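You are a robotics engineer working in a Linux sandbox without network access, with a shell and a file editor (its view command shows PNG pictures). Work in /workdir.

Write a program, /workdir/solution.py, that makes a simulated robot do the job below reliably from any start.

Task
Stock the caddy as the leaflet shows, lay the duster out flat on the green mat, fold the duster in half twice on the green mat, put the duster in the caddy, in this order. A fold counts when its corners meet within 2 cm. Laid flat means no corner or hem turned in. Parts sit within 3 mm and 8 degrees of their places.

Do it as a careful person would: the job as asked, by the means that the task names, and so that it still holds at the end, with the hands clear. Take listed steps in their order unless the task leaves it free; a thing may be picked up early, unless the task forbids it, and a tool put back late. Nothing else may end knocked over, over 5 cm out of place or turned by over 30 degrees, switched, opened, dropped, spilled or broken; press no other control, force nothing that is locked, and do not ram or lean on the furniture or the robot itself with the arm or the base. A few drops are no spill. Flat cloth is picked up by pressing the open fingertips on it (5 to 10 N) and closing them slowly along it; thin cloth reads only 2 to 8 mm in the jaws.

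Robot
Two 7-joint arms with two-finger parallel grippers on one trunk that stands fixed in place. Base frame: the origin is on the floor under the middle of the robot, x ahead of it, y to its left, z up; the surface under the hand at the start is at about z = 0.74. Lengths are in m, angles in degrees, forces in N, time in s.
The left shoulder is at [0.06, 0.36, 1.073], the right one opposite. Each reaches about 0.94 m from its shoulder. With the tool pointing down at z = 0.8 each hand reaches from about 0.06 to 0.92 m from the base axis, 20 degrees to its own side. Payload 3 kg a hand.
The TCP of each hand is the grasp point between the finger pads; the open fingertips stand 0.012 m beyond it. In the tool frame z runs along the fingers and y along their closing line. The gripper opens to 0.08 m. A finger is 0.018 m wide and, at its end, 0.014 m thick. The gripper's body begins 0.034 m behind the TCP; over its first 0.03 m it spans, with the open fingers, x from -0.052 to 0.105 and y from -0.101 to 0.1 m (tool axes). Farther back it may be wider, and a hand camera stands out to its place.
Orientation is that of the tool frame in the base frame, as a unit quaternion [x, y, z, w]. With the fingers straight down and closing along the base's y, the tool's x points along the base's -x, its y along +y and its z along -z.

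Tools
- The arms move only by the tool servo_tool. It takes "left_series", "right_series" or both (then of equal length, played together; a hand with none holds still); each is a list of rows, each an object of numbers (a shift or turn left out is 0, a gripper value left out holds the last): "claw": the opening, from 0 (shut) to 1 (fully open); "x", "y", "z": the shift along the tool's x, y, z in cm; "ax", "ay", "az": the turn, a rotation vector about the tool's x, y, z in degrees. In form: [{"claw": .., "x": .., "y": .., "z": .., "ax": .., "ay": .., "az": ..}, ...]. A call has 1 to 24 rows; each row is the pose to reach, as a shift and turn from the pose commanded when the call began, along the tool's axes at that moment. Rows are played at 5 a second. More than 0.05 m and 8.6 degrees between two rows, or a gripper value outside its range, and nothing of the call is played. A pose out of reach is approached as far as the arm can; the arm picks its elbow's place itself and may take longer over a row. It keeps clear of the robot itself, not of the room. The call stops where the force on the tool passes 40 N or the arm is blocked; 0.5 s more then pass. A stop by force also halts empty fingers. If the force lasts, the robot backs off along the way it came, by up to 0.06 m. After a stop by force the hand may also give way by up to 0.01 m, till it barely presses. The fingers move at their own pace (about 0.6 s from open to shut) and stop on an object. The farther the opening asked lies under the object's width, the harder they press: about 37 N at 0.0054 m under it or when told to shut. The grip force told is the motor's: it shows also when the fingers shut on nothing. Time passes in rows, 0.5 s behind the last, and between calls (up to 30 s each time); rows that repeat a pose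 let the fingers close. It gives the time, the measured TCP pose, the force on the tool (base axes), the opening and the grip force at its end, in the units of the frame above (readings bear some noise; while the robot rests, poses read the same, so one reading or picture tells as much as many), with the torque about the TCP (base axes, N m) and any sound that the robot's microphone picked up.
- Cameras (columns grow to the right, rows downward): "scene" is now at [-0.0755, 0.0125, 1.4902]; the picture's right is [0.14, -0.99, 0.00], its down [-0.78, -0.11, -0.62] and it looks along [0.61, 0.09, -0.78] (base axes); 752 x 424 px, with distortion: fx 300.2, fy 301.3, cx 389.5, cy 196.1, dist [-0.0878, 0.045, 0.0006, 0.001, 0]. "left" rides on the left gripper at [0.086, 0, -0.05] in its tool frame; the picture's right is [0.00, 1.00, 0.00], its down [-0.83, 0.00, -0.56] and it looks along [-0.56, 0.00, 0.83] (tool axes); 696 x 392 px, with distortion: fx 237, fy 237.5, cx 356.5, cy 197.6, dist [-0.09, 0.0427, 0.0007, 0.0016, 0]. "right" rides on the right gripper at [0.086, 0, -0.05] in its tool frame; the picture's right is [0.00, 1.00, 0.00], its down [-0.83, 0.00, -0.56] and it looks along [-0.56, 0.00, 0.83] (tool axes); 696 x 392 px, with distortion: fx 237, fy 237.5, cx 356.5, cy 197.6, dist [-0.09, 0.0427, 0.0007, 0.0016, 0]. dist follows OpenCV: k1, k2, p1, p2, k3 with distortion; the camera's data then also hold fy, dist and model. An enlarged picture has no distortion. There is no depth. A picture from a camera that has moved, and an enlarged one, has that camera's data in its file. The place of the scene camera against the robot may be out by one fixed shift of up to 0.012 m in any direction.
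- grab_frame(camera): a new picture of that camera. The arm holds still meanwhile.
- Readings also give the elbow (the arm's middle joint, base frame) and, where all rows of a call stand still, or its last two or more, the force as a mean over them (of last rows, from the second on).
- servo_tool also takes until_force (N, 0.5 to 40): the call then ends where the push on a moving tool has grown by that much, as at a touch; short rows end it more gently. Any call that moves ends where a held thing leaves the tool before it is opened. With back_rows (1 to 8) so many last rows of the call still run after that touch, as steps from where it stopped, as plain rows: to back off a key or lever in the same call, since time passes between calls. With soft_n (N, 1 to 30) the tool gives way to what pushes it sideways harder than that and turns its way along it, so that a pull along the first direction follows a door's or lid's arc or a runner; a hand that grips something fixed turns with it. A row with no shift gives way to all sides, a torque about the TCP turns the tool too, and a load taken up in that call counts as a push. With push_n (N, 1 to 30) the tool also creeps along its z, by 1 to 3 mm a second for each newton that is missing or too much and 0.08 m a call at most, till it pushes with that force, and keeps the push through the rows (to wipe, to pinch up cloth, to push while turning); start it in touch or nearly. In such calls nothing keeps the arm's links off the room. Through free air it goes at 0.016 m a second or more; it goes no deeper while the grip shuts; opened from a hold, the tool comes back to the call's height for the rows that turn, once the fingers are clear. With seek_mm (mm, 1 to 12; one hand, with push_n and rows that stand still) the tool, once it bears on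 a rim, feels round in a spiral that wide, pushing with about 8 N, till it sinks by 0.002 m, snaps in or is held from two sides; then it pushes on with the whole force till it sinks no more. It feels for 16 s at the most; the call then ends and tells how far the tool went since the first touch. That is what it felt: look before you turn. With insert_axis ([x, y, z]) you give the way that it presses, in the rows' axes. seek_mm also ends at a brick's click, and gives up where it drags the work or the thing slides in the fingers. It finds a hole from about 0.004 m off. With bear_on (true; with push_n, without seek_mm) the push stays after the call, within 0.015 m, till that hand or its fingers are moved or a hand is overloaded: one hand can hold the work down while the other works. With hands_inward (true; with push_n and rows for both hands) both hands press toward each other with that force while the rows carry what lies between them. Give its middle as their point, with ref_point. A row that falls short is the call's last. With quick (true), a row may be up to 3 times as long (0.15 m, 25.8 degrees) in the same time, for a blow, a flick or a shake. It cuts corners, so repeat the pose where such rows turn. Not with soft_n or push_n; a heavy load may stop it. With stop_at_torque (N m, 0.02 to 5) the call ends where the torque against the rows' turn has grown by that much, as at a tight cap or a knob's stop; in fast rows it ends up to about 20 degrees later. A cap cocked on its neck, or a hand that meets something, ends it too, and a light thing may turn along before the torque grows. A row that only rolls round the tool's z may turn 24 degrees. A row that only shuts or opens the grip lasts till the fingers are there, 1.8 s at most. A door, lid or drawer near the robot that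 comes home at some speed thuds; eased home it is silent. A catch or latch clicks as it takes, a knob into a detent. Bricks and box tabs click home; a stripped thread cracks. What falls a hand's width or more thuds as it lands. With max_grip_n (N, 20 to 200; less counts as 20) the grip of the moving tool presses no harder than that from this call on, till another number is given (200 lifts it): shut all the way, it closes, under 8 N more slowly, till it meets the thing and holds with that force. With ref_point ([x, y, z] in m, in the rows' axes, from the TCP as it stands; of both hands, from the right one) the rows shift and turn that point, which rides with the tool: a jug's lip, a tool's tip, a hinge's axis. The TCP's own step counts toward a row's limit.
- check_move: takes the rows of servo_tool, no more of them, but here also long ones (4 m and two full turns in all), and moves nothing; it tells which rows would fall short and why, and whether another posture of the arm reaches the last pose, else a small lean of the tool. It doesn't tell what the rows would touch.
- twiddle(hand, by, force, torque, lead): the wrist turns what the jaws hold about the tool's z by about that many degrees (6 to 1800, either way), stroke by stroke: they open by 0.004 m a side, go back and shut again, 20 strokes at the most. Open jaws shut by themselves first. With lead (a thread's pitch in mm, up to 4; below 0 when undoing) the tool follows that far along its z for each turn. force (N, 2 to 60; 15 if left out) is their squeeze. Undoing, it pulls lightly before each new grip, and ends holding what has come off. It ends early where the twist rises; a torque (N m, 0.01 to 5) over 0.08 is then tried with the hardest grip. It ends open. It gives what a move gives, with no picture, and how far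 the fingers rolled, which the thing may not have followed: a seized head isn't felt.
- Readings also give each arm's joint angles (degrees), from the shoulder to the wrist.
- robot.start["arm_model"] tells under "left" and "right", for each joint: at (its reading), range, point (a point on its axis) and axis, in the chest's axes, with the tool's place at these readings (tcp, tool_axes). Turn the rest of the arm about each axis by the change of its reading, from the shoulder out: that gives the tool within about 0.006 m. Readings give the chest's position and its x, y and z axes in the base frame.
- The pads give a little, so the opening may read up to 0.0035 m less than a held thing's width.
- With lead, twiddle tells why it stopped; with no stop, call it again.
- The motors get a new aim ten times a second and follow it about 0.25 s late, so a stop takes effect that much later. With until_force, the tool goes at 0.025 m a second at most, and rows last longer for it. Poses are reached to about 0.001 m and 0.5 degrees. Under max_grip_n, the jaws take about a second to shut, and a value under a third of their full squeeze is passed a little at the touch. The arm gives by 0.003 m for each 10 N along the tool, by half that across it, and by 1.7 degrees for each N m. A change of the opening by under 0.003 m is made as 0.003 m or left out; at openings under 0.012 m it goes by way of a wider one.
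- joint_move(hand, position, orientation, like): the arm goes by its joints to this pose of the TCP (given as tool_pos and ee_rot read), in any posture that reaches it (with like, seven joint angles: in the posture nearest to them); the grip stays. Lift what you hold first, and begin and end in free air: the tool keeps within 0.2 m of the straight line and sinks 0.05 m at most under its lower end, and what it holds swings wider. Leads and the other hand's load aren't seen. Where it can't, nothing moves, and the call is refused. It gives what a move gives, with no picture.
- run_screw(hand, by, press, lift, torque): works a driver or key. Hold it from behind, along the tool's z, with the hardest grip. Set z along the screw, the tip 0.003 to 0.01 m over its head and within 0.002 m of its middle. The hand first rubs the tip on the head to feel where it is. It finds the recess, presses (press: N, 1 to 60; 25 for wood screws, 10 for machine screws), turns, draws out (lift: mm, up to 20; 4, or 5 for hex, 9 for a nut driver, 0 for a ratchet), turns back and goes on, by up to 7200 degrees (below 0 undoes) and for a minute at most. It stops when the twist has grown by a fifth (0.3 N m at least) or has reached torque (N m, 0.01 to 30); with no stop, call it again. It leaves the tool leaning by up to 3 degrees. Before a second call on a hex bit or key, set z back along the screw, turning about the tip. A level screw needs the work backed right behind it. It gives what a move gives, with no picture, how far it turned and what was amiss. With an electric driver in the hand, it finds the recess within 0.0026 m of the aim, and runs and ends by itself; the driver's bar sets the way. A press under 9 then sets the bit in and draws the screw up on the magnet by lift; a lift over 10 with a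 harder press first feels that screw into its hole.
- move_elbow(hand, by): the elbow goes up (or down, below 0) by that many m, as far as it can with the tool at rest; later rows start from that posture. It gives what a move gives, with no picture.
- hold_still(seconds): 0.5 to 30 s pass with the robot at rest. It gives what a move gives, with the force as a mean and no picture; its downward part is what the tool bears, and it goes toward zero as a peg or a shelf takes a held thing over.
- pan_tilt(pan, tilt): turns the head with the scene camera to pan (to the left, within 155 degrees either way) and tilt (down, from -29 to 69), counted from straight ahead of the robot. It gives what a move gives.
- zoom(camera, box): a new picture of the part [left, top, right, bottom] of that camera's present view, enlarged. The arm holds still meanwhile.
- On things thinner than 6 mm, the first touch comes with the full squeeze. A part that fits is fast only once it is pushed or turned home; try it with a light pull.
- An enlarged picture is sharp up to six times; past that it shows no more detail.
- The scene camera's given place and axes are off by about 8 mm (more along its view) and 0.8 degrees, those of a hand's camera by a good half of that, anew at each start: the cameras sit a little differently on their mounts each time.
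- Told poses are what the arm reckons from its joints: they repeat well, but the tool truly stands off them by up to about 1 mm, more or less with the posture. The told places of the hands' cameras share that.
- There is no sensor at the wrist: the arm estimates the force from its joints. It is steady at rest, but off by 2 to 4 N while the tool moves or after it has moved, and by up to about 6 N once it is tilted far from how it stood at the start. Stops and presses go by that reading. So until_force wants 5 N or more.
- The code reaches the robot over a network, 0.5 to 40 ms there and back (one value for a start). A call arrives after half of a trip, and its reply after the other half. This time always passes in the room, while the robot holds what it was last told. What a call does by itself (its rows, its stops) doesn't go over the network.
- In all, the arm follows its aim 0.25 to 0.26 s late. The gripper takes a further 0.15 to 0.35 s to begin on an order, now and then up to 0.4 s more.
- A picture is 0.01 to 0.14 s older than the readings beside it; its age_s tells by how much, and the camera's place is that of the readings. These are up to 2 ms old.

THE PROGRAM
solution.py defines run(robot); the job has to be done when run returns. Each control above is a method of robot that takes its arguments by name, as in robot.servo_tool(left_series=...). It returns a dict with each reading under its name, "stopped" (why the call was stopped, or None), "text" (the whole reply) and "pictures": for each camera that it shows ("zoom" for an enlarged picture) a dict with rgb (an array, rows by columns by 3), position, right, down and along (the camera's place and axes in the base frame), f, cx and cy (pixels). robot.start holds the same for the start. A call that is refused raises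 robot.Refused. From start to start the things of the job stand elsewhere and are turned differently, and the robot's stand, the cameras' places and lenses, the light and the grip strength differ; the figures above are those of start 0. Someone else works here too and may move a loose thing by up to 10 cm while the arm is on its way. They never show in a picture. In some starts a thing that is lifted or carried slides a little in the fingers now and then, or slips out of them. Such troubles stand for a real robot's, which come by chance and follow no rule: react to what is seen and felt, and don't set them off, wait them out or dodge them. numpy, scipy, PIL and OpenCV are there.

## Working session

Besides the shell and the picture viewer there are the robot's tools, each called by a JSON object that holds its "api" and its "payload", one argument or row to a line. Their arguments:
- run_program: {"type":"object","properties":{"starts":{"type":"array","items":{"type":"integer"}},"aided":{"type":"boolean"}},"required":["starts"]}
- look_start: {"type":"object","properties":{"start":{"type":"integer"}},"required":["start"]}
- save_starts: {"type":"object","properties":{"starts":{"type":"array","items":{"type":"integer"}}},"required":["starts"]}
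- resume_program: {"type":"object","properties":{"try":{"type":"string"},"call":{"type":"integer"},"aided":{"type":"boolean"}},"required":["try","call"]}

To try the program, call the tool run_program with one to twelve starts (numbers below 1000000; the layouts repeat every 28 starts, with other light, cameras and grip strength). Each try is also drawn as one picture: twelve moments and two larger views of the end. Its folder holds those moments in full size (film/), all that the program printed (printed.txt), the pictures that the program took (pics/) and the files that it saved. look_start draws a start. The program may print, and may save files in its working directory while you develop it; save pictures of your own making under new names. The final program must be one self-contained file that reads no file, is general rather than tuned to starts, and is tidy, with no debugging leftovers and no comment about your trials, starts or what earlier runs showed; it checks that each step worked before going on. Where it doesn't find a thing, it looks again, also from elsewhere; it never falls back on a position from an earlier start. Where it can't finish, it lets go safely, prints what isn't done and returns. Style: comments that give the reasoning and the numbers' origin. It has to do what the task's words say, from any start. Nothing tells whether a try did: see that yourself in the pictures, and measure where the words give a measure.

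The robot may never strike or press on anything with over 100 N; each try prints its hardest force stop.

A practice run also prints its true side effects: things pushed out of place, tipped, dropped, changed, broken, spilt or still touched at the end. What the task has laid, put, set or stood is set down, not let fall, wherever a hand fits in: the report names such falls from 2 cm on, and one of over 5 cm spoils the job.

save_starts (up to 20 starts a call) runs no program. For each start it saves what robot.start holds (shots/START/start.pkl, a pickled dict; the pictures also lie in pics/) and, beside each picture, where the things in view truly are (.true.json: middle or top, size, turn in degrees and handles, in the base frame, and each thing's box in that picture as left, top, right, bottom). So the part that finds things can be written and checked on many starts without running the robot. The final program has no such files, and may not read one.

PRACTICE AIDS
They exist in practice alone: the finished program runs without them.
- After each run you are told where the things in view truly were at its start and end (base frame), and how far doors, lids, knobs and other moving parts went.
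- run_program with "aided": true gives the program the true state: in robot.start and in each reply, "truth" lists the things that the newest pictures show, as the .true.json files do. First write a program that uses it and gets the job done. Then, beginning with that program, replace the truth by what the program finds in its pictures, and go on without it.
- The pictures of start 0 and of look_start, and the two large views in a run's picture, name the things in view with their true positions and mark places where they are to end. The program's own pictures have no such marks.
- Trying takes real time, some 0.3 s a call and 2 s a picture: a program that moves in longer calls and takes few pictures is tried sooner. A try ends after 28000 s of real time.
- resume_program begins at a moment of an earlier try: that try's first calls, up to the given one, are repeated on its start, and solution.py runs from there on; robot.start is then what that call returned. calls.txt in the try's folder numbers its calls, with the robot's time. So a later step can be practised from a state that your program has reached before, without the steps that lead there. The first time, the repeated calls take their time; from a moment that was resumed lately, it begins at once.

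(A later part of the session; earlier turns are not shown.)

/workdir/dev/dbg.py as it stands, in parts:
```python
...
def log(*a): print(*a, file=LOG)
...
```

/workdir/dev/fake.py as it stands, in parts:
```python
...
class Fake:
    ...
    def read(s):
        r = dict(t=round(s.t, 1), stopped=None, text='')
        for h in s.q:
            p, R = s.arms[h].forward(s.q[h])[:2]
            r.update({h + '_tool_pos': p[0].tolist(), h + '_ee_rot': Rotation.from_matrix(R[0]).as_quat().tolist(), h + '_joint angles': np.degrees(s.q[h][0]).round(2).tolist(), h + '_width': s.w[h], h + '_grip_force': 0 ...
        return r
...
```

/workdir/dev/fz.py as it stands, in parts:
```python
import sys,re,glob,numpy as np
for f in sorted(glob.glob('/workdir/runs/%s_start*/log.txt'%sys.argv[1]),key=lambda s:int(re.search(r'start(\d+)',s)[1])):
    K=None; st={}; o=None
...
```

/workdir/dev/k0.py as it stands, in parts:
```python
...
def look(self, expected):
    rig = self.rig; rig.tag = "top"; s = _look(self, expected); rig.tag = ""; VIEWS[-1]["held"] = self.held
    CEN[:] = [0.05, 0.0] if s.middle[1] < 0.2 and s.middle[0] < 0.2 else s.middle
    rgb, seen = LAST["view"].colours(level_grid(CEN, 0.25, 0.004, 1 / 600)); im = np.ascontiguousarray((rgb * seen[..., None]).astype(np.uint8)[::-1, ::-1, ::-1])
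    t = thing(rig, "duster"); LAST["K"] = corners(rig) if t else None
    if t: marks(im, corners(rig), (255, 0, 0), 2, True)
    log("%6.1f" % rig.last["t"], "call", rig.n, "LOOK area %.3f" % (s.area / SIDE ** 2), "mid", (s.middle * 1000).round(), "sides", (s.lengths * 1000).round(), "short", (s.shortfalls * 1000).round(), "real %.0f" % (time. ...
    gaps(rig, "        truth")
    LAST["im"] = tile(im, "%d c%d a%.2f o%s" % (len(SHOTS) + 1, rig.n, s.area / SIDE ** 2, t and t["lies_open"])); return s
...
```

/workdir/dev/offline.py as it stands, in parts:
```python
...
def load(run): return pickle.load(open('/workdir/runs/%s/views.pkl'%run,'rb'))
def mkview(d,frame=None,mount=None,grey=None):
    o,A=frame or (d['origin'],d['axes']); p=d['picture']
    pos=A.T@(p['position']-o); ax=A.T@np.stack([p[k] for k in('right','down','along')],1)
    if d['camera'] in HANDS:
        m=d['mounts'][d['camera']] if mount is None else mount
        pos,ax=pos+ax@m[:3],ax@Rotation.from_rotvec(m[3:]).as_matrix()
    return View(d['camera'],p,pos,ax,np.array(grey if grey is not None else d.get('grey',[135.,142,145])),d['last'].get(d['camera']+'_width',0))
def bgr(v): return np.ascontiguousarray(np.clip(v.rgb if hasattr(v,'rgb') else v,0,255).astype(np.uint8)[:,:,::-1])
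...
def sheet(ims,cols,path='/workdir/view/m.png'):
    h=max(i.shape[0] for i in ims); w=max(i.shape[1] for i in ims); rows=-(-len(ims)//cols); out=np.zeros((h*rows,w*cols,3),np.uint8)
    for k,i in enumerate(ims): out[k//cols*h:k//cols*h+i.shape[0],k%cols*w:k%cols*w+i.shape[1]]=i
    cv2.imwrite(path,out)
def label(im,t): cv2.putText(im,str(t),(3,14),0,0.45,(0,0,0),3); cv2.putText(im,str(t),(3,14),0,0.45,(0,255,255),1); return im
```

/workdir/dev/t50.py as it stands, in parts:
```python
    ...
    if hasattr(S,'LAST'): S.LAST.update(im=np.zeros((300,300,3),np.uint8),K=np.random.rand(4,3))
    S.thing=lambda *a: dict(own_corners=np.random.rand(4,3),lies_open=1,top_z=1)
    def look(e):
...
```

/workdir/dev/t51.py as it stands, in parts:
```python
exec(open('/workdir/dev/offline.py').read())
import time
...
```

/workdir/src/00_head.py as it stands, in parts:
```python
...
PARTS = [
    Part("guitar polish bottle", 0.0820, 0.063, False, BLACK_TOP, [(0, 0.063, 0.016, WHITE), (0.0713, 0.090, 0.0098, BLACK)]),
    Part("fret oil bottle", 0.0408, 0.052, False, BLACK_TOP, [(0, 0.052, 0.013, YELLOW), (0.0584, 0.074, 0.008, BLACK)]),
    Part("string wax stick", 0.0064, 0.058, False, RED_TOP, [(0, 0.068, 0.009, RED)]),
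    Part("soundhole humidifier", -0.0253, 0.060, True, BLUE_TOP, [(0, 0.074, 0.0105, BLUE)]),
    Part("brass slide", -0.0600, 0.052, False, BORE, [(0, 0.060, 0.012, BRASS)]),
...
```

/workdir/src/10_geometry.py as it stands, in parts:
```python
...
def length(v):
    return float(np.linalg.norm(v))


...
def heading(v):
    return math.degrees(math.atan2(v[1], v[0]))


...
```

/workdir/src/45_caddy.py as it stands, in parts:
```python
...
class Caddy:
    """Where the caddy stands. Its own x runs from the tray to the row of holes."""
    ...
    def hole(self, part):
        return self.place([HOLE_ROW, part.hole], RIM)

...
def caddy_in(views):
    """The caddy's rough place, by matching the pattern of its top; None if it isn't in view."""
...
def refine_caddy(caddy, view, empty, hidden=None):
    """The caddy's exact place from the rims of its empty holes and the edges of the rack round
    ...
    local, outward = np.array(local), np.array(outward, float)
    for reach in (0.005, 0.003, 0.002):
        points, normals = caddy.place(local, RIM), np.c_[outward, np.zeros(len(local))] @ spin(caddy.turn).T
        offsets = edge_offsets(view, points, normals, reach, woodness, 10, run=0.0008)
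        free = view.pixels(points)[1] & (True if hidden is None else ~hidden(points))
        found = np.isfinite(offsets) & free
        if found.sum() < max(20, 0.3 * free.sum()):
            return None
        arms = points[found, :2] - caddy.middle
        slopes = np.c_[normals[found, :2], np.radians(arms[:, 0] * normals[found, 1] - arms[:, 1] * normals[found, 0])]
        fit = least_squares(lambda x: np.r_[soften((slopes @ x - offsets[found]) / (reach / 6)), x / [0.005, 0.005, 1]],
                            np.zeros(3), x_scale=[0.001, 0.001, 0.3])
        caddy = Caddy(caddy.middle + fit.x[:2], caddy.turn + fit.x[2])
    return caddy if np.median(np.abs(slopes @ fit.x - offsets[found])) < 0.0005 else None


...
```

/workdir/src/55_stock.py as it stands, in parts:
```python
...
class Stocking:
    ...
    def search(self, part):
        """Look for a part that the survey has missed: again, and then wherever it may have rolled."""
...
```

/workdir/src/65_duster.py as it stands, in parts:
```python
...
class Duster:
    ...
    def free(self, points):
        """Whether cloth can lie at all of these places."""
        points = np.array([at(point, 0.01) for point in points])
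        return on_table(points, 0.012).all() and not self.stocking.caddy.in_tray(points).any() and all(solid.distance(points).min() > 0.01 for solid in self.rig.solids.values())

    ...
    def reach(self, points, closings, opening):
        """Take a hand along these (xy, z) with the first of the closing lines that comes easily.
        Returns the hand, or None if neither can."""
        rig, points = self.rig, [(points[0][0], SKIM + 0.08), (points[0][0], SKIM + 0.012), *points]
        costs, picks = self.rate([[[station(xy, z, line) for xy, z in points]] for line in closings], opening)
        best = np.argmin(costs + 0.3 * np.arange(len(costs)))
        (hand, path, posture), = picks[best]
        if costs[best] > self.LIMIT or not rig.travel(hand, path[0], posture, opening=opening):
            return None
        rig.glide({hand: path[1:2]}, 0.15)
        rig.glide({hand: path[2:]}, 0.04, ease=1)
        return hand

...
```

View /workdir/view/m.png

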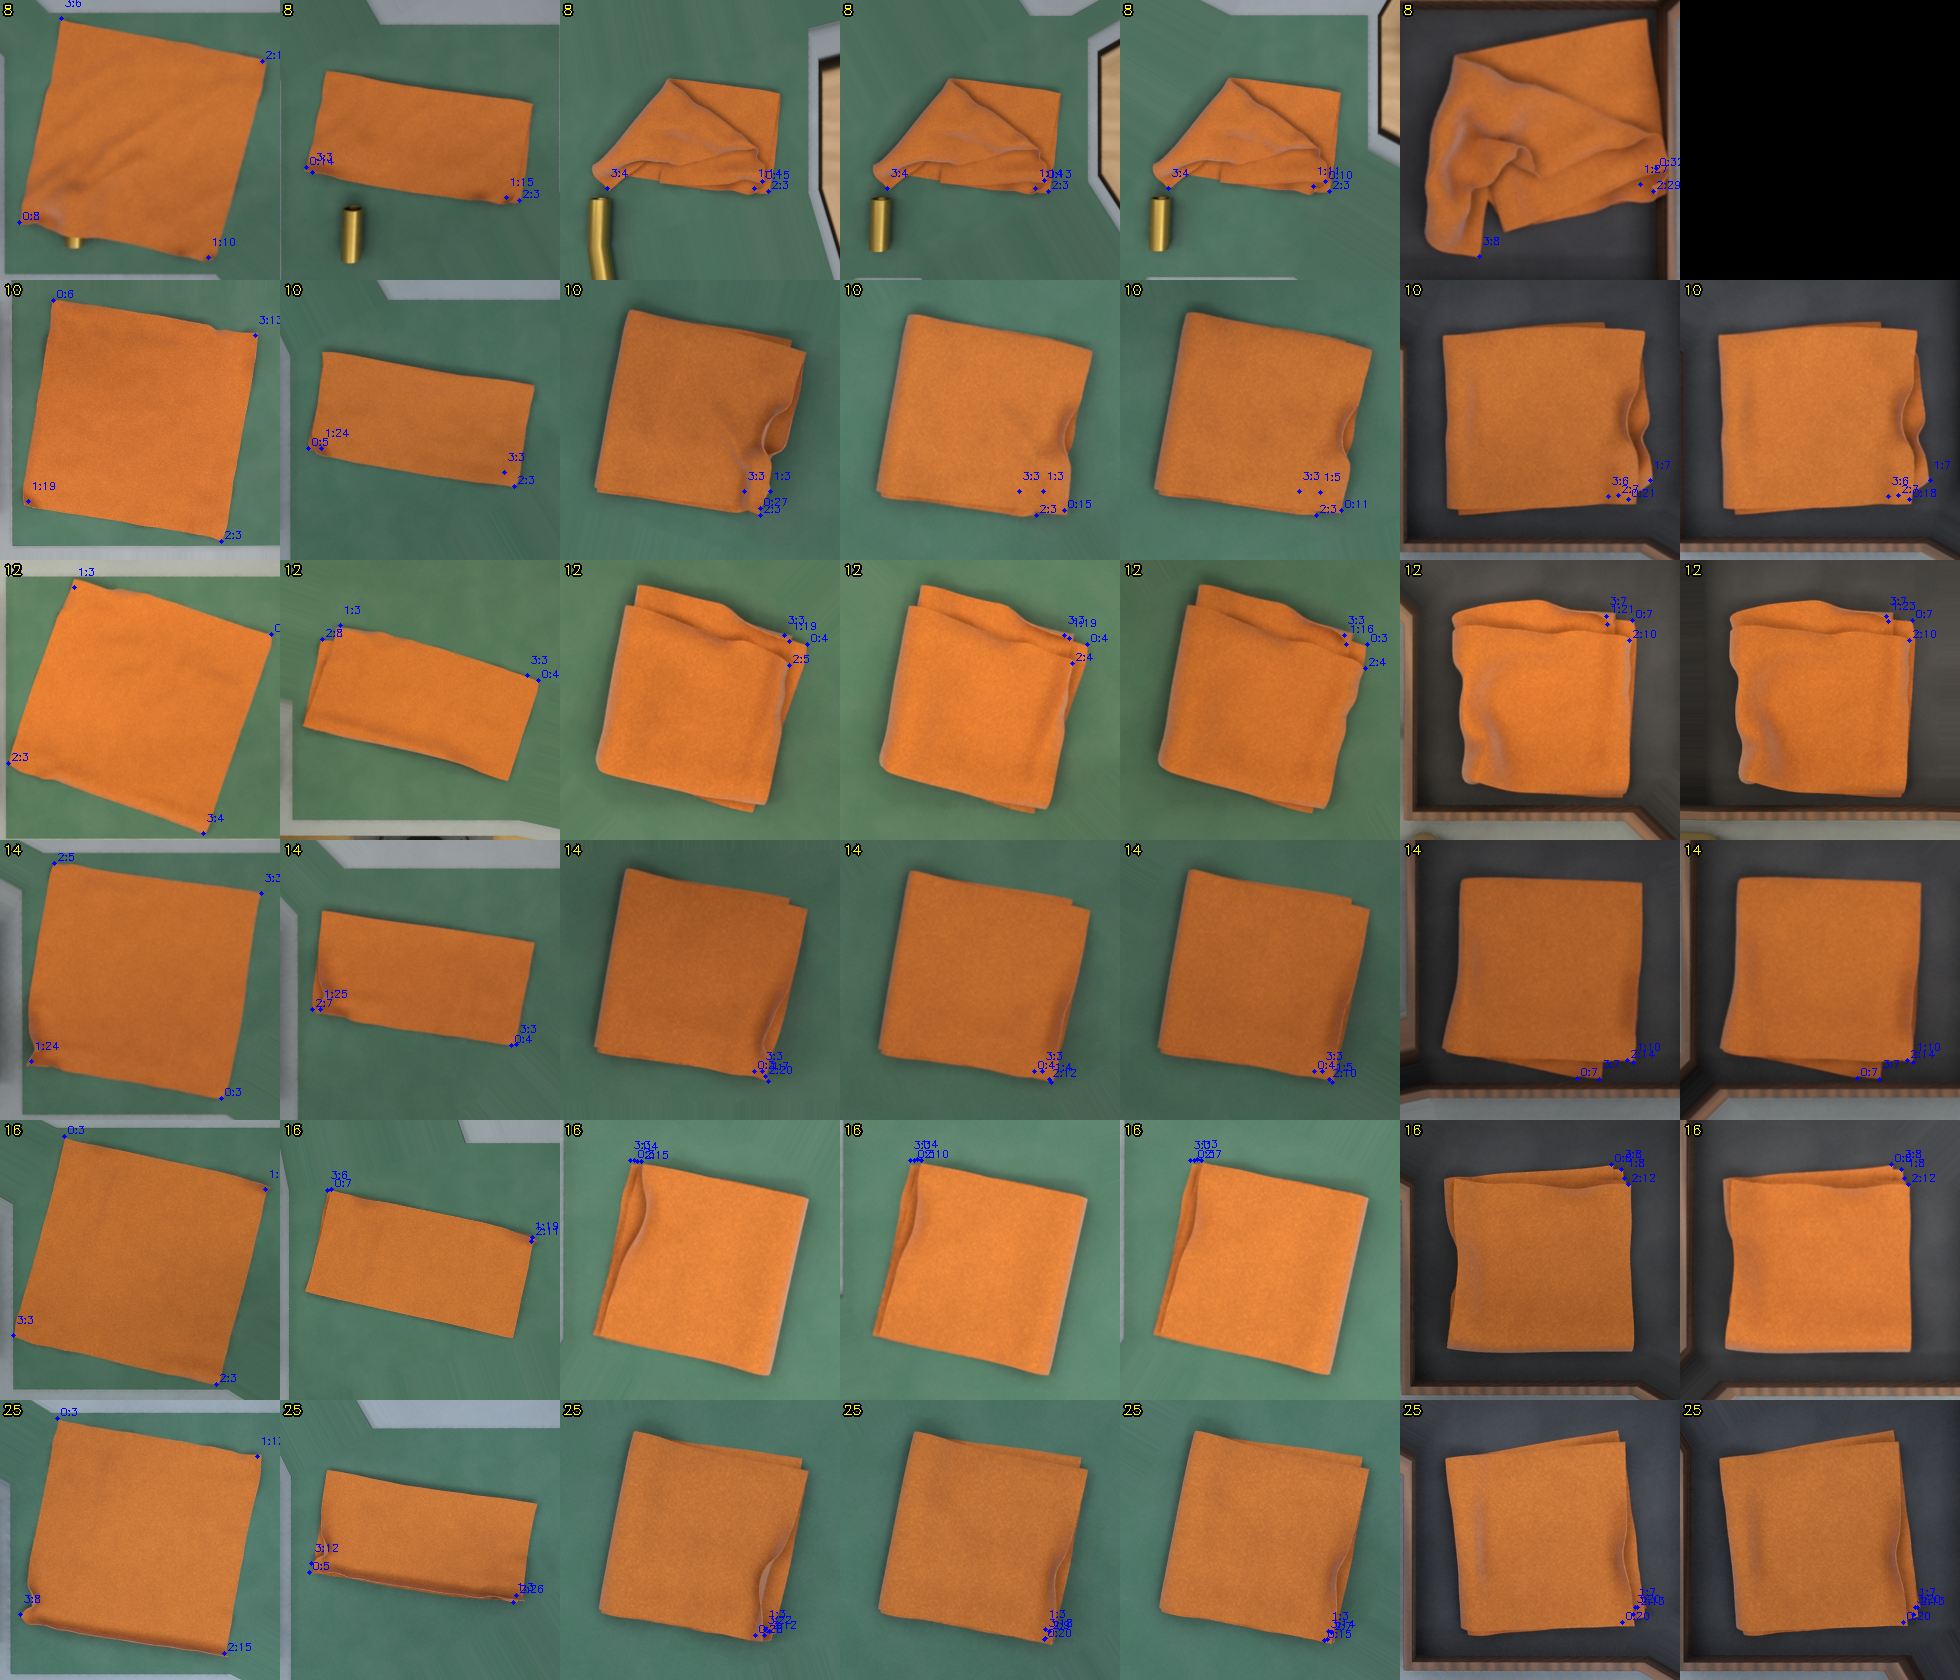

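```bash
cd /workdir && cat dev/offline.py | head -30; ls -d runs/07[4-9]_* runs/080_* | sed 's/_start.*//' | uniq -c; cat > dev/tab.py <<'EOF'
exec(open('/workdir/dev/offline.py').read())
import re,glob
for run in sys.argv[1:]:
  for f in sorted(glob.glob('/workdir/runs/%s_start*/log.txt'%run)):
    name=f.split('/')[-2]; L=open(f).read()
    if '\nFOLD1' not in L: continue
    try: V=[d for d in load(name) if 'held' in d]
    except Exception as e: print(name,'no views'); continue
    def K(k):
        d=V[k]; t=[t for t in d['truth'] or [] if t['name']=='duster'][0]
        return 1000*(np.array(t['own_corners'])-d['origin'])@d['axes'],t['lies_open']
    for m in re.finditer(r'\nFOLD1 \d+ \[(.*?)\]',L):
        k1=L[:m.start()].count('LOOK area')-1; u=np.array([float(x) for x in m.group(1).split()])
        F,o=K(k1-1); G,_=K(k1); c=F[:,:2]-F[:,:2].mean(0); v=np.array([-u[1],u[0]])
        m2=re.search(r'\nFOLD2 \d+ \[(.*?)\]',L[m.end():])
        if m2: v=np.array([float(x) for x in m2.group(1).split()])
        order=np.argsort([(3 if p@u>0 else 2) if p@v>0 else (0 if p@u>0 else 1) for p in c])
        sh=length(F[0,:2]-F[2,:2])-length(F[1,:2]-F[3,:2])
        A=G[order]; rel=lambda a,b:'(%3d,%3d)'%((a-b)[:2]@u,(a-b)[:2]@v)
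        s='%-12s o%.2f shear %3d z %s | f1 %s %s z %s'%(name,o,sh,' '.join('%2d'%z for z in F[order,2]),rel(A[1],A[0]),rel(A[2],A[3]),' '.join('%2d'%z for z in A[:,2]))
        rest=L[m.end():]; rest=rest[:rest.index('\nFOLD1')] if '\nFOLD1' in rest else rest
        s+=' | '+' '.join('%s %s(%s)'%(a[:4],b,c) for a,b,c in re.findall(r'RESULT +(\w+)\S*(?: [\d.]+\])? gap (\d+) \((\d+)\)',rest))
        print(s)
EOF
python3 dev/tab.py 076 077 078 079 080
```

```text
import sys,pickle,os; sys.path[:0]=['/workdir','/workdir/dev']
os.chdir('/tmp'); import solution as S; os.chdir('/workdir')
import numpy as np, cv2
from solution import *
def truth_frame(n):
    import json,glob
    for f in glob.glob('/workdir/shots/%d/pics/*.true.json'%(n%28)):
        for t in json.load(open(f))['things']:
            if t['name']=='green mat': return np.array(t['top'])-[0,0,0.002], spin(t['yaw']-90)
def load(run): return pickle.load(open('/workdir/runs/%s/views.pkl'%run,'rb'))
def mkview(d,frame=None,mount=None,grey=None):
    o,A=frame or (d['origin'],d['axes']); p=d['picture']
    pos=A.T@(p['position']-o); ax=A.T@np.stack([p[k] for k in('right','down','along')],1)
    if d['camera'] in HANDS:
        m=d['mounts'][d['camera']] if mount is None else mount
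        pos,ax=pos+ax@m[:3],ax@Rotation.from_rotvec(m[3:]).as_matrix()
    return View(d['camera'],p,pos,ax,np.array(grey if grey is not None else d.get('grey',[135.,142,145])),d['last'].get(d['camera']+'_width',0))
def bgr(v): return np.ascontiguousarray(np.clip(v.rgb if hasattr(v,'rgb') else v,0,255).astype(np.uint8)[:,:,::-1])
def dots(im,v,P,col=(0,0,255),r=1,k=1):
    for u in v.pixels(np.reshape(P,(-1,3)))[0]:
        if abs(u).max()<5000: cv2.circle(im,(int((u[0]+.5)*k*16-8),int((u[1]+.5)*k*16-8)),r*16,col,-1,cv2.LINE_AA,4)
def sheet(ims,cols,path='/workdir/view/m.png'):
    h=max(i.shape[0] for i in ims); w=max(i.shape[1] for i in ims); rows=-(-len(ims)//cols); out=np.zeros((h*rows,w*cols,3),np.uint8)
    for k,i in enumerate(ims): out[k//cols*h:k//cols*h+i.shape[0],k%cols*w:k%cols*w+i.shape[1]]=i
    cv2.imwrite(path,out)
def label(im,t): cv2.putText(im,str(t),(3,14),0,0.45,(0,0,0),3); cv2.putText(im,str(t),(3,14),0,0.45,(0,255,255),1); return im
      1 runs/074
     12 runs/075
      1 runs/076
      1 runs/077
      1 runs/078
     12 runs/079
     12 runs/080
079_start0   o0.97 shear   4 z  3 15 13  5 | f1 (  8,  1) ( -3, -3) z 14 19 20 12 | fold 20(16) skim 12(9) turn 8(7) stow 15(15)
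079_start11  o1.00 shear   6 z  4 10  5 10 | f1 ( -4,  0) ( -9,  4) z  6 13 15  9 | fold 16(15) skim 14(14) turn 29(29) stow 29(29)
079_start14  o0.98 shear   3 z 10  3  3  9 | f1 (  1, -4) ( -1, -5) z  6 13 14  6 | fold 33(30) skim 23(16) crim 33(25) skim 25(15) turn 22(14) stow 31(26)
079_start15  o0.96 shear  30 z 11 23  3  3 | f1 (  3, 19) (-10, 13) z  3 28  5  7 | fold 54(50) skim 12(11) turn 17(13) crim 28(24) skim 32(31) stow 29(25)
079_start2   o0.98 shear  35 z  7 17  4 20 | f1 ( -4, 26) (  0, 10) z  3 21  5  3 | fold 41(30) skim 30(22) crim 36(30) skim 32(29) turn 55(55) stow 53(53)
079_start20  o0.99 shear   3 z  3 10 13  3 | f1 ( -4,  3) ( -3,  4) z  4 12 19  9 | fold 18(13) skim 12(12) crim 14(13) skim 21(20) turn 20(20) stow 20(18)
079_start23  o0.98 shear   2 z  3 15 14  4 | f1 (  1,  1) ( -7, -2) z  5 16 13 10 | fold 21(16) skim 15(14) turn 14(14) crim 21(13) skim 31(24) stow 16(13)
079_start3   o0.98 shear   5 z 14  9 10  3 | f1 ( 10, -9) (  4, -7) z  3 14 16  7 | fold 27(18) skim 17(11) turn 28(24) stow 26(21)
079_start5   o0.96 shear  -4 z  3  5 12 11 | f1 (  0,  3) (  0, -2) z  3  6 14  3 | fold 25(12) skim 18(10) turn 11(11) stow 31(30)
079_start7   o0.97 shear   4 z  8  8 12  7 | f1 ( -8, -7) (  0, -3) z 12 16 17  7 | fold 32(19) skim 21(18) turn 30(30) crim 31(30) skim 36(36) stow 54(54)
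079_start9   o0.97 shear  -3 z 11  5 10 14 | f1 ( -2,  0) (  3,  2) z  3 10 17  3 | fold 32(24) skim 24(16) turn 20(15) crim 36(18) skim 28(11) stow 22(20)
080_start10  o0.98 shear  14 z 13  3 19  6 | f1 (-14,-14) (  1,-15) z  3  3 24  5 | fold 29(20) skim 36(34) pres 34(33) stow 32(32) skim 32(32) pres 31(31)
080_start12  o0.97 shear  17 z  4  5  3  3 | f1 (  1,-15) (-22,-16) z  3  4  3  8 | fold 22(21) skim 23(20) pres 27(27) stow 24(24) skim 24(24) pres 25(25)
080_start14  o0.97 shear   4 z  3  3 24  5 | f1 ( -1,  5) (  1, -9) z  3  4 25  7 | fold 19(12) skim 14(14) pres 15(15) stow 41(41) skim 41(41) pres 41(41)
080_start16  o0.98 shear   0 z  3  3 17  3 | f1 ( -2,  3) (  5,  0) z  6  7 19 11 | fold 14(8) skim 10(8) pres 8(8) stow 18(18) skim 18(18) pres 18(18)
080_start21  o0.97 shear  -9 z 11 13  3  3 | f1 (  1,  3) (  0,  6) z  3 17  4  3 | fold 21(14) skim 17(12) pres 15(13) stow 13(11) skim 13(11) pres 13(12)
080_start25  o0.95 shear   3 z 13 15  8  3 | f1 (  9, -2) ( 11,  0) z  3 26 12  5 | fold 26(10) skim 18(7) pres 14(7) stow 19(15) skim 18(14) pres 18(14)
080_start8   o0.96 shear  13 z 11 10  8  6 | f1 (  0, 16) (  4,  8) z  3 15 14  3 | fold 195(195) skim 195(195) pres 195(195) stow 142(140)
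```

```bash
cd /workdir && cat > dev/t60.py <<'EOF'
exec(open('/workdir/dev/offline.py').read())
ims=[]
V=load('080_start12')
for i,d in enumerate(V[:30]): print(i,d.get('tag'),d['camera'],d['picture']['rgb'].shape, d.get('n'))
print(V[0].keys())
EOF
python3 dev/t60.py; cat dev/dbg.py | head -60; grep -n "call 5[0-9]\|call 6[0-9]" runs/080_start12/log.txt | cut -c1-250; sed -n 50,72p runs/080_start12/calls.txt | tr '\n' ';'
```

```text
0  scene (424, 752, 3) None
1  left (392, 696, 3) None
2  left (392, 696, 3) None
3  left (392, 696, 3) None
4  left (392, 696, 3) None
5  left (392, 696, 3) None
6  left (392, 696, 3) None
7  left (392, 696, 3) None
8  left (392, 696, 3) None
9  left (392, 696, 3) None
10  left (392, 696, 3) None
11  left (392, 696, 3) None
12  left (392, 696, 3) None
13  left (392, 696, 3) None
14  left (392, 696, 3) None
15  left (392, 696, 3) None
16  left (392, 696, 3) None
17  left (392, 696, 3) None
18  left (392, 696, 3) None
19  left (392, 696, 3) None
20  left (392, 696, 3) None
21  left (392, 696, 3) None
22  left (392, 696, 3) None
23  left (392, 696, 3) None
24  left (392, 696, 3) None
25  left (392, 696, 3) None
26  left (392, 696, 3) None
27  left (392, 696, 3) None
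28  left (392, 696, 3) None
29  left (392, 696, 3) None
dict_keys(['camera', 'picture', 'origin', 'axes', 'mounts', 'grey', 'truth', 'last', 'tag'])

# ======================================================================= development only
import pickle, time
np.set_printoptions(precision=4, suppress=True, linewidth=200)
LOG = open("log.txt", "w", buffering=1)
T0 = time.time()
def log(*a): print(*a, file=LOG)
_call = Rig.call
def call(self, name, **k):
    r = _call(self, name, **k)
    self.n = getattr(self, "n", 0) + 1
    if r.get("truth"): self.truth = r["truth"]
    if r.get("stopped") or "short" in r.get("text", ""):
        log("   call", self.n, name, "|", " ".join(l for l in r.get("text", r["stopped"]).split("\n") if not l.startswith(("left_", "right_", "t:", "chest", "head", "left joints", "right joints", "stops so")))[:150], [(h, (self.pose(h)[0] * 1000).round().tolist(), self.force(h).round().tolist()) for h in HANDS if h + "_series" in k])
    return r
Rig.call = call
VIEWS = []
_view = Rig.view
def view(self, camera, picture):
    v = _view(self, camera, picture)
    VIEWS.append(dict(camera=camera, picture=picture, origin=self.origin.copy(), axes=self.axes.copy(), mounts=dict(self.mounts), grey=self.greys[camera],
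                      truth=getattr(self, "truth", None), last={k: x for k, x in self.last.items() if k not in ("pictures", "truth", "text")}, tag=getattr(self, "tag", "")))
    return v
Rig.view = view
def dump(): pickle.dump(VIEWS, open("views.pkl", "wb"))
def thing(rig, n):
    for t in getattr(rig, "truth", None) or []:
        if t["name"] == n: return t
def T(rig, p): return (np.array(p) - rig.origin) @ rig.axes
def corners(rig): return T(rig, thing(rig, "duster")["own_corners"])
def gaps(rig, tag):
    t = thing(rig, "duster")
    if t is None: return log(tag, "no truth")
    K = corners(rig); log(tag, "open", t["lies_open"], "top %.3f" % (t["top_z"] - .74), (K * 1000).round().astype(int).tolist(), "gaps", [int(1000 * length(K[i] - K[j])) for i in range(4) for j in range(i)])
def state(rig, h, tag=""):
    L = rig.last; log(tag, "t", L["t"], "real %.0f" % (time.time() - T0), h, rig.pose(h)[0], "F", rig.force(h).round(1), "w", L[h + "_width"], "g", L[h + "_grip_force"], "q", L[h + "_joint angles"])
def resumed(robot, start):
    s0 = pickle.load(open("/workdir/shots/%d/start.pkl" % (start % 28), "rb"))
    if "arm_model" not in robot.start:
        r = robot.hold_still(seconds=0.5)
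        class Wrap:
            def __getattr__(s, n): return getattr(robot, n)
        w = Wrap(); w.start = dict(r, arm_model=s0["arm_model"], pictures=s0["pictures"]); return w
    return robot
23:   call 52 servo_tool | heard: thud stopped in row 19 (left hand): the held thing left the tool; the commanded pose is now the measured one [('left', [135.0, 486.0, 360.0], [0.0, -1.0, -0.0])]
50 96.3 s servo_tool;51 97.7 s servo_tool;52 102.2 s servo_tool;53 104.1 s servo_tool;54 105.3 s servo_tool;55 110.6 s servo_tool;56 111.4 s servo_tool;57 111.4 s grab_frame;58 111.5 s zoom;59 113.2 s servo_tool;60 113.3 s grab_frame;61 113.3 s zoom;62 116.7 s servo_tool;63 116.7 s grab_frame;64 116.8 s zoom;65 119.9 s servo_tool;66 119.9 s grab_frame;67 122.6 s servo_tool;68 122.6 s grab_frame;69 124.5 s servo_tool;70 124.6 s grab_frame;71 126.7 s servo_tool;72 126.7 s grab_frame;
```

```bash
cd /workdir && cat > dev/t60.py <<'EOF'
exec(open('/workdir/dev/offline.py').read())
V=load('080_start12')
ims=[]
for i,d in enumerate(V):
    if d['last']['t']>100 and d['last']['t']<135:
        c=[t for t in d['truth'] if t['name']=='caddy']
        ims.append(label(bgr(mkview(d)),'%d t%.0f %s'%(i,d['last']['t'],d['tag'])))
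        if c: print(i, d['last']['t'], {k:v for k,v in c[0].items() if k!='box'})
sheet([cv2.resize(i,(640,360)) for i in ims[:12]],3)
for t in V[8]['truth']: 
    if t['name']=='caddy': print(t)
EOF
python3 dev/t60.py
```

```text
48 111.4 {'name': 'caddy', 'top': [0.422, 0.323, 0.746], 'size': [0.194, 0.19], 'yaw': 90.0}
49 111.4 {'name': 'caddy', 'top': [0.422, 0.323, 0.746], 'size': [0.194, 0.19], 'yaw': 90.0}
50 113.2 {'name': 'caddy', 'top': [0.422, 0.323, 0.746], 'size': [0.194, 0.19], 'yaw': 90.0}
51 113.2 {'name': 'caddy', 'top': [0.422, 0.323, 0.746], 'size': [0.194, 0.19], 'yaw': 90.0}
52 116.7 {'name': 'caddy', 'top': [0.422, 0.323, 0.746], 'size': [0.194, 0.19], 'yaw': 90.0}
53 116.7 {'name': 'caddy', 'top': [0.422, 0.323, 0.746], 'size': [0.194, 0.19], 'yaw': 90.0}
54 119.9 {'name': 'caddy', 'top': [0.422, 0.323, 0.746], 'size': [0.194, 0.19], 'yaw': 90.0}
55 122.6 {'name': 'caddy', 'top': [0.422, 0.323, 0.746], 'size': [0.194, 0.19], 'yaw': 90.0}
56 124.5 {'name': 'caddy', 'top': [0.422, 0.323, 0.746], 'size': [0.194, 0.19], 'yaw': 90.0}
57 126.7 {'name': 'caddy', 'top': [0.422, 0.323, 0.746], 'size': [0.194, 0.19], 'yaw': 90.0}
58 128.9 {'name': 'caddy', 'top': [0.422, 0.323, 0.746], 'size': [0.194, 0.19], 'yaw': 90.0}
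59 130.9 {'name': 'caddy', 'top': [0.422, 0.323, 0.746], 'size': [0.194, 0.19], 'yaw': 90.0}
{'name': 'caddy', 'top': [0.422, 0.323, 0.746], 'size': [0.194, 0.19], 'yaw': 90.0}
{'name': 'caddy', 'centre': [0.447, 0.323, 0.755], 'size': [0.21, 0.256, 0.03], 'yaw': -90.0, 'tilt': 0, 'foot_top_z': [0.74, 0.77]}
```

View /workdir/view/m.png

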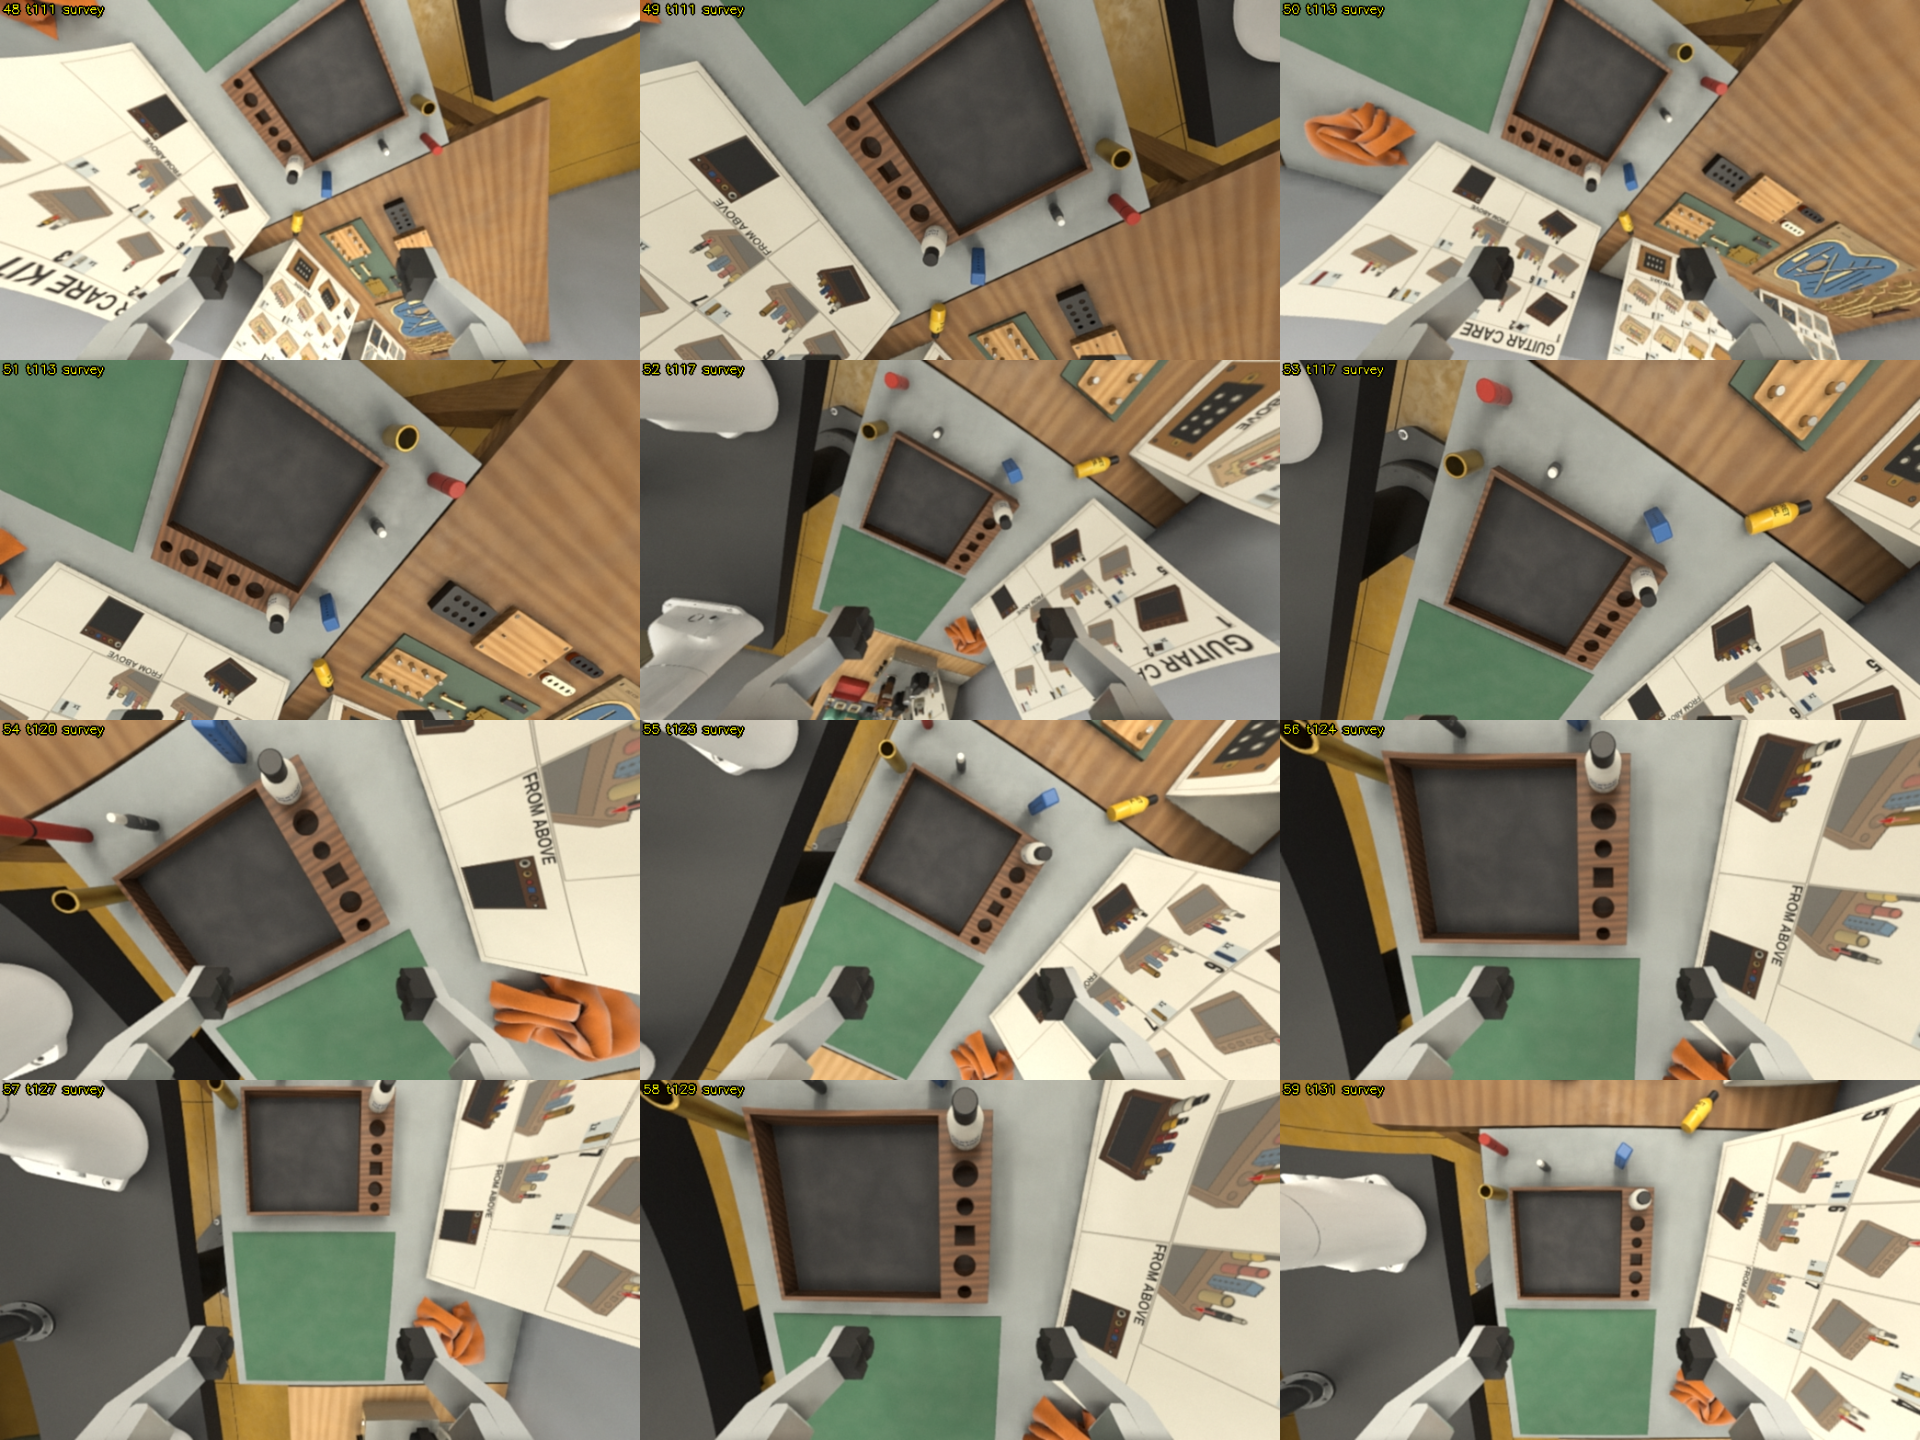

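```bash
cd /workdir && cat > dev/t61.py <<'EOF'
exec(open('/workdir/dev/offline.py').read())
V=load('080_start12')
import inspect
src=inspect.getsource(S.refine_caddy).replace("        arms = points","        print(reach,found.sum(),free.sum(),caddy.middle,caddy.turn)\n        arms = points").replace("            return None","            print('few',reach,found.sum(),free.sum()); return None").replace("    return caddy if","    print('med',np.median(np.abs(slopes @ fit.x - offsets[found])))\n    return caddy if")
exec(src)
for ws,k in (([48,50,52],54),([55],56),([57],58)):
    c=caddy_in([mkview(V[i]) for i in ws]); print(k,c.middle,c.turn); r=refine_caddy(c,mkview(V[k]),PARTS[1:]); print(r)
for i,d in enumerate(V[:48]):
    if 30<d['last']['t']<40: print(i,d['last']['t'],d['tag'])
print()
V=load('080_start8')
for i,d in enumerate(V):
    if d['tag'].startswith('measure') and d['picture'].get('dist') is None and i%1==0:
        t=[t for t in d['truth'] if t['name']=='caddy' and 'centre' in t]
        if not t: continue
        c=(np.array(t[0]['centre'])-d['origin'])@d['axes']
        names=[p.name for p in PARTS]; k=names.index(d['tag'][8:])
        r=S.refine_caddy(Caddy(c[:2],t[0]['yaw']+90-heading(d['axes'][:,0])),mkview(d),PARTS[k:])
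        print(i,d['tag'],c, r and ((r.hole(PARTS[k])-Caddy(c[:2],t[0]['yaw']+90-heading(d['axes'][:,0])).hole(PARTS[k]))*1000).round(1), r and round(r.turn,2))
EOF
python3 dev/t61.py
```

```text
54 [0.009 0.307] 0.0
0.005 165 165 [0.009 0.307] 0.0
0.003 165 165 [0.0107 0.3052] -0.08491042012196583
0.002 164 165 [0.0107 0.3055] -0.18696156680485476
med 0.0006494345719060776
None
56 [0.009 0.304] 0.0
0.005 160 165 [0.009 0.304] 0.0
0.003 165 165 [0.0113 0.3051] 0.1206991802420892
0.002 164 165 [0.0114 0.3055] 0.14641561759535338
med 0.0005637647075565726
None
58 [0.009 0.304] 0.0
0.005 162 165 [0.009 0.304] 0.0
0.003 165 165 [0.0114 0.3049] 0.11185761411140796
0.002 164 165 [0.0115 0.3052] 0.15320352459533948
med 0.000529290821996666
None
33 30.4 survey 
34 30.4 survey 
35 33.9 survey 
36 33.9 survey 
37 37.1 survey 

41 measure guitar polish bottle [0.0109 0.3053 0.015 ] [0.1 1.  0. ] -0.08
43 measure guitar polish bottle [0.0109 0.3053 0.015 ] [0.2 0.6 0. ] -0.05
49 measure fret oil bottle [0.0109 0.3053 0.015 ] [-0.9  1.6  0. ] 0.21
51 measure fret oil bottle [0.0109 0.3053 0.015 ] [-1.   1.7  0. ] 0.3
57 measure string wax stick [0.0109 0.3053 0.015 ] [-1.1  1.8  0. ] 0.22
59 measure string wax stick [0.0109 0.3053 0.015 ] [-1.2  2.1  0. ] 0.11
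61 measure string wax stick [0.0109 0.3053 0.015 ] [-1.1  1.8  0. ] 0.15
67 measure soundhole humidifier [0.0109 0.3053 0.015 ] [-1.2  1.9  0. ] 0.16
69 measure soundhole humidifier [0.0109 0.3053 0.015 ] [-1.2  2.   0. ] 0.28
75 measure brass slide [0.0109 0.3053 0.015 ] [-1.   2.1  0. ] 0.21
77 measure brass slide [0.0109 0.3053 0.015 ] [-0.8  2.4  0. ] 0.04
79 measure brass slide [0.0109 0.3053 0.015 ] [-0.7  2.1  0. ] 0.18
81 measure brass slide [0.0109 0.3053 0.015 ] [-0.8  2.2  0. ] 0.15
83 measure brass slide [0.0109 0.3053 0.015 ] [-1.   2.4  0. ] 0.19
85 measure brass slide [0.0109 0.3053 0.015 ] [-0.9  2.2  0. ] 0.17
87 measure brass slide [0.0109 0.3053 0.015 ] [-1.   2.1  0. ] 0.3
```

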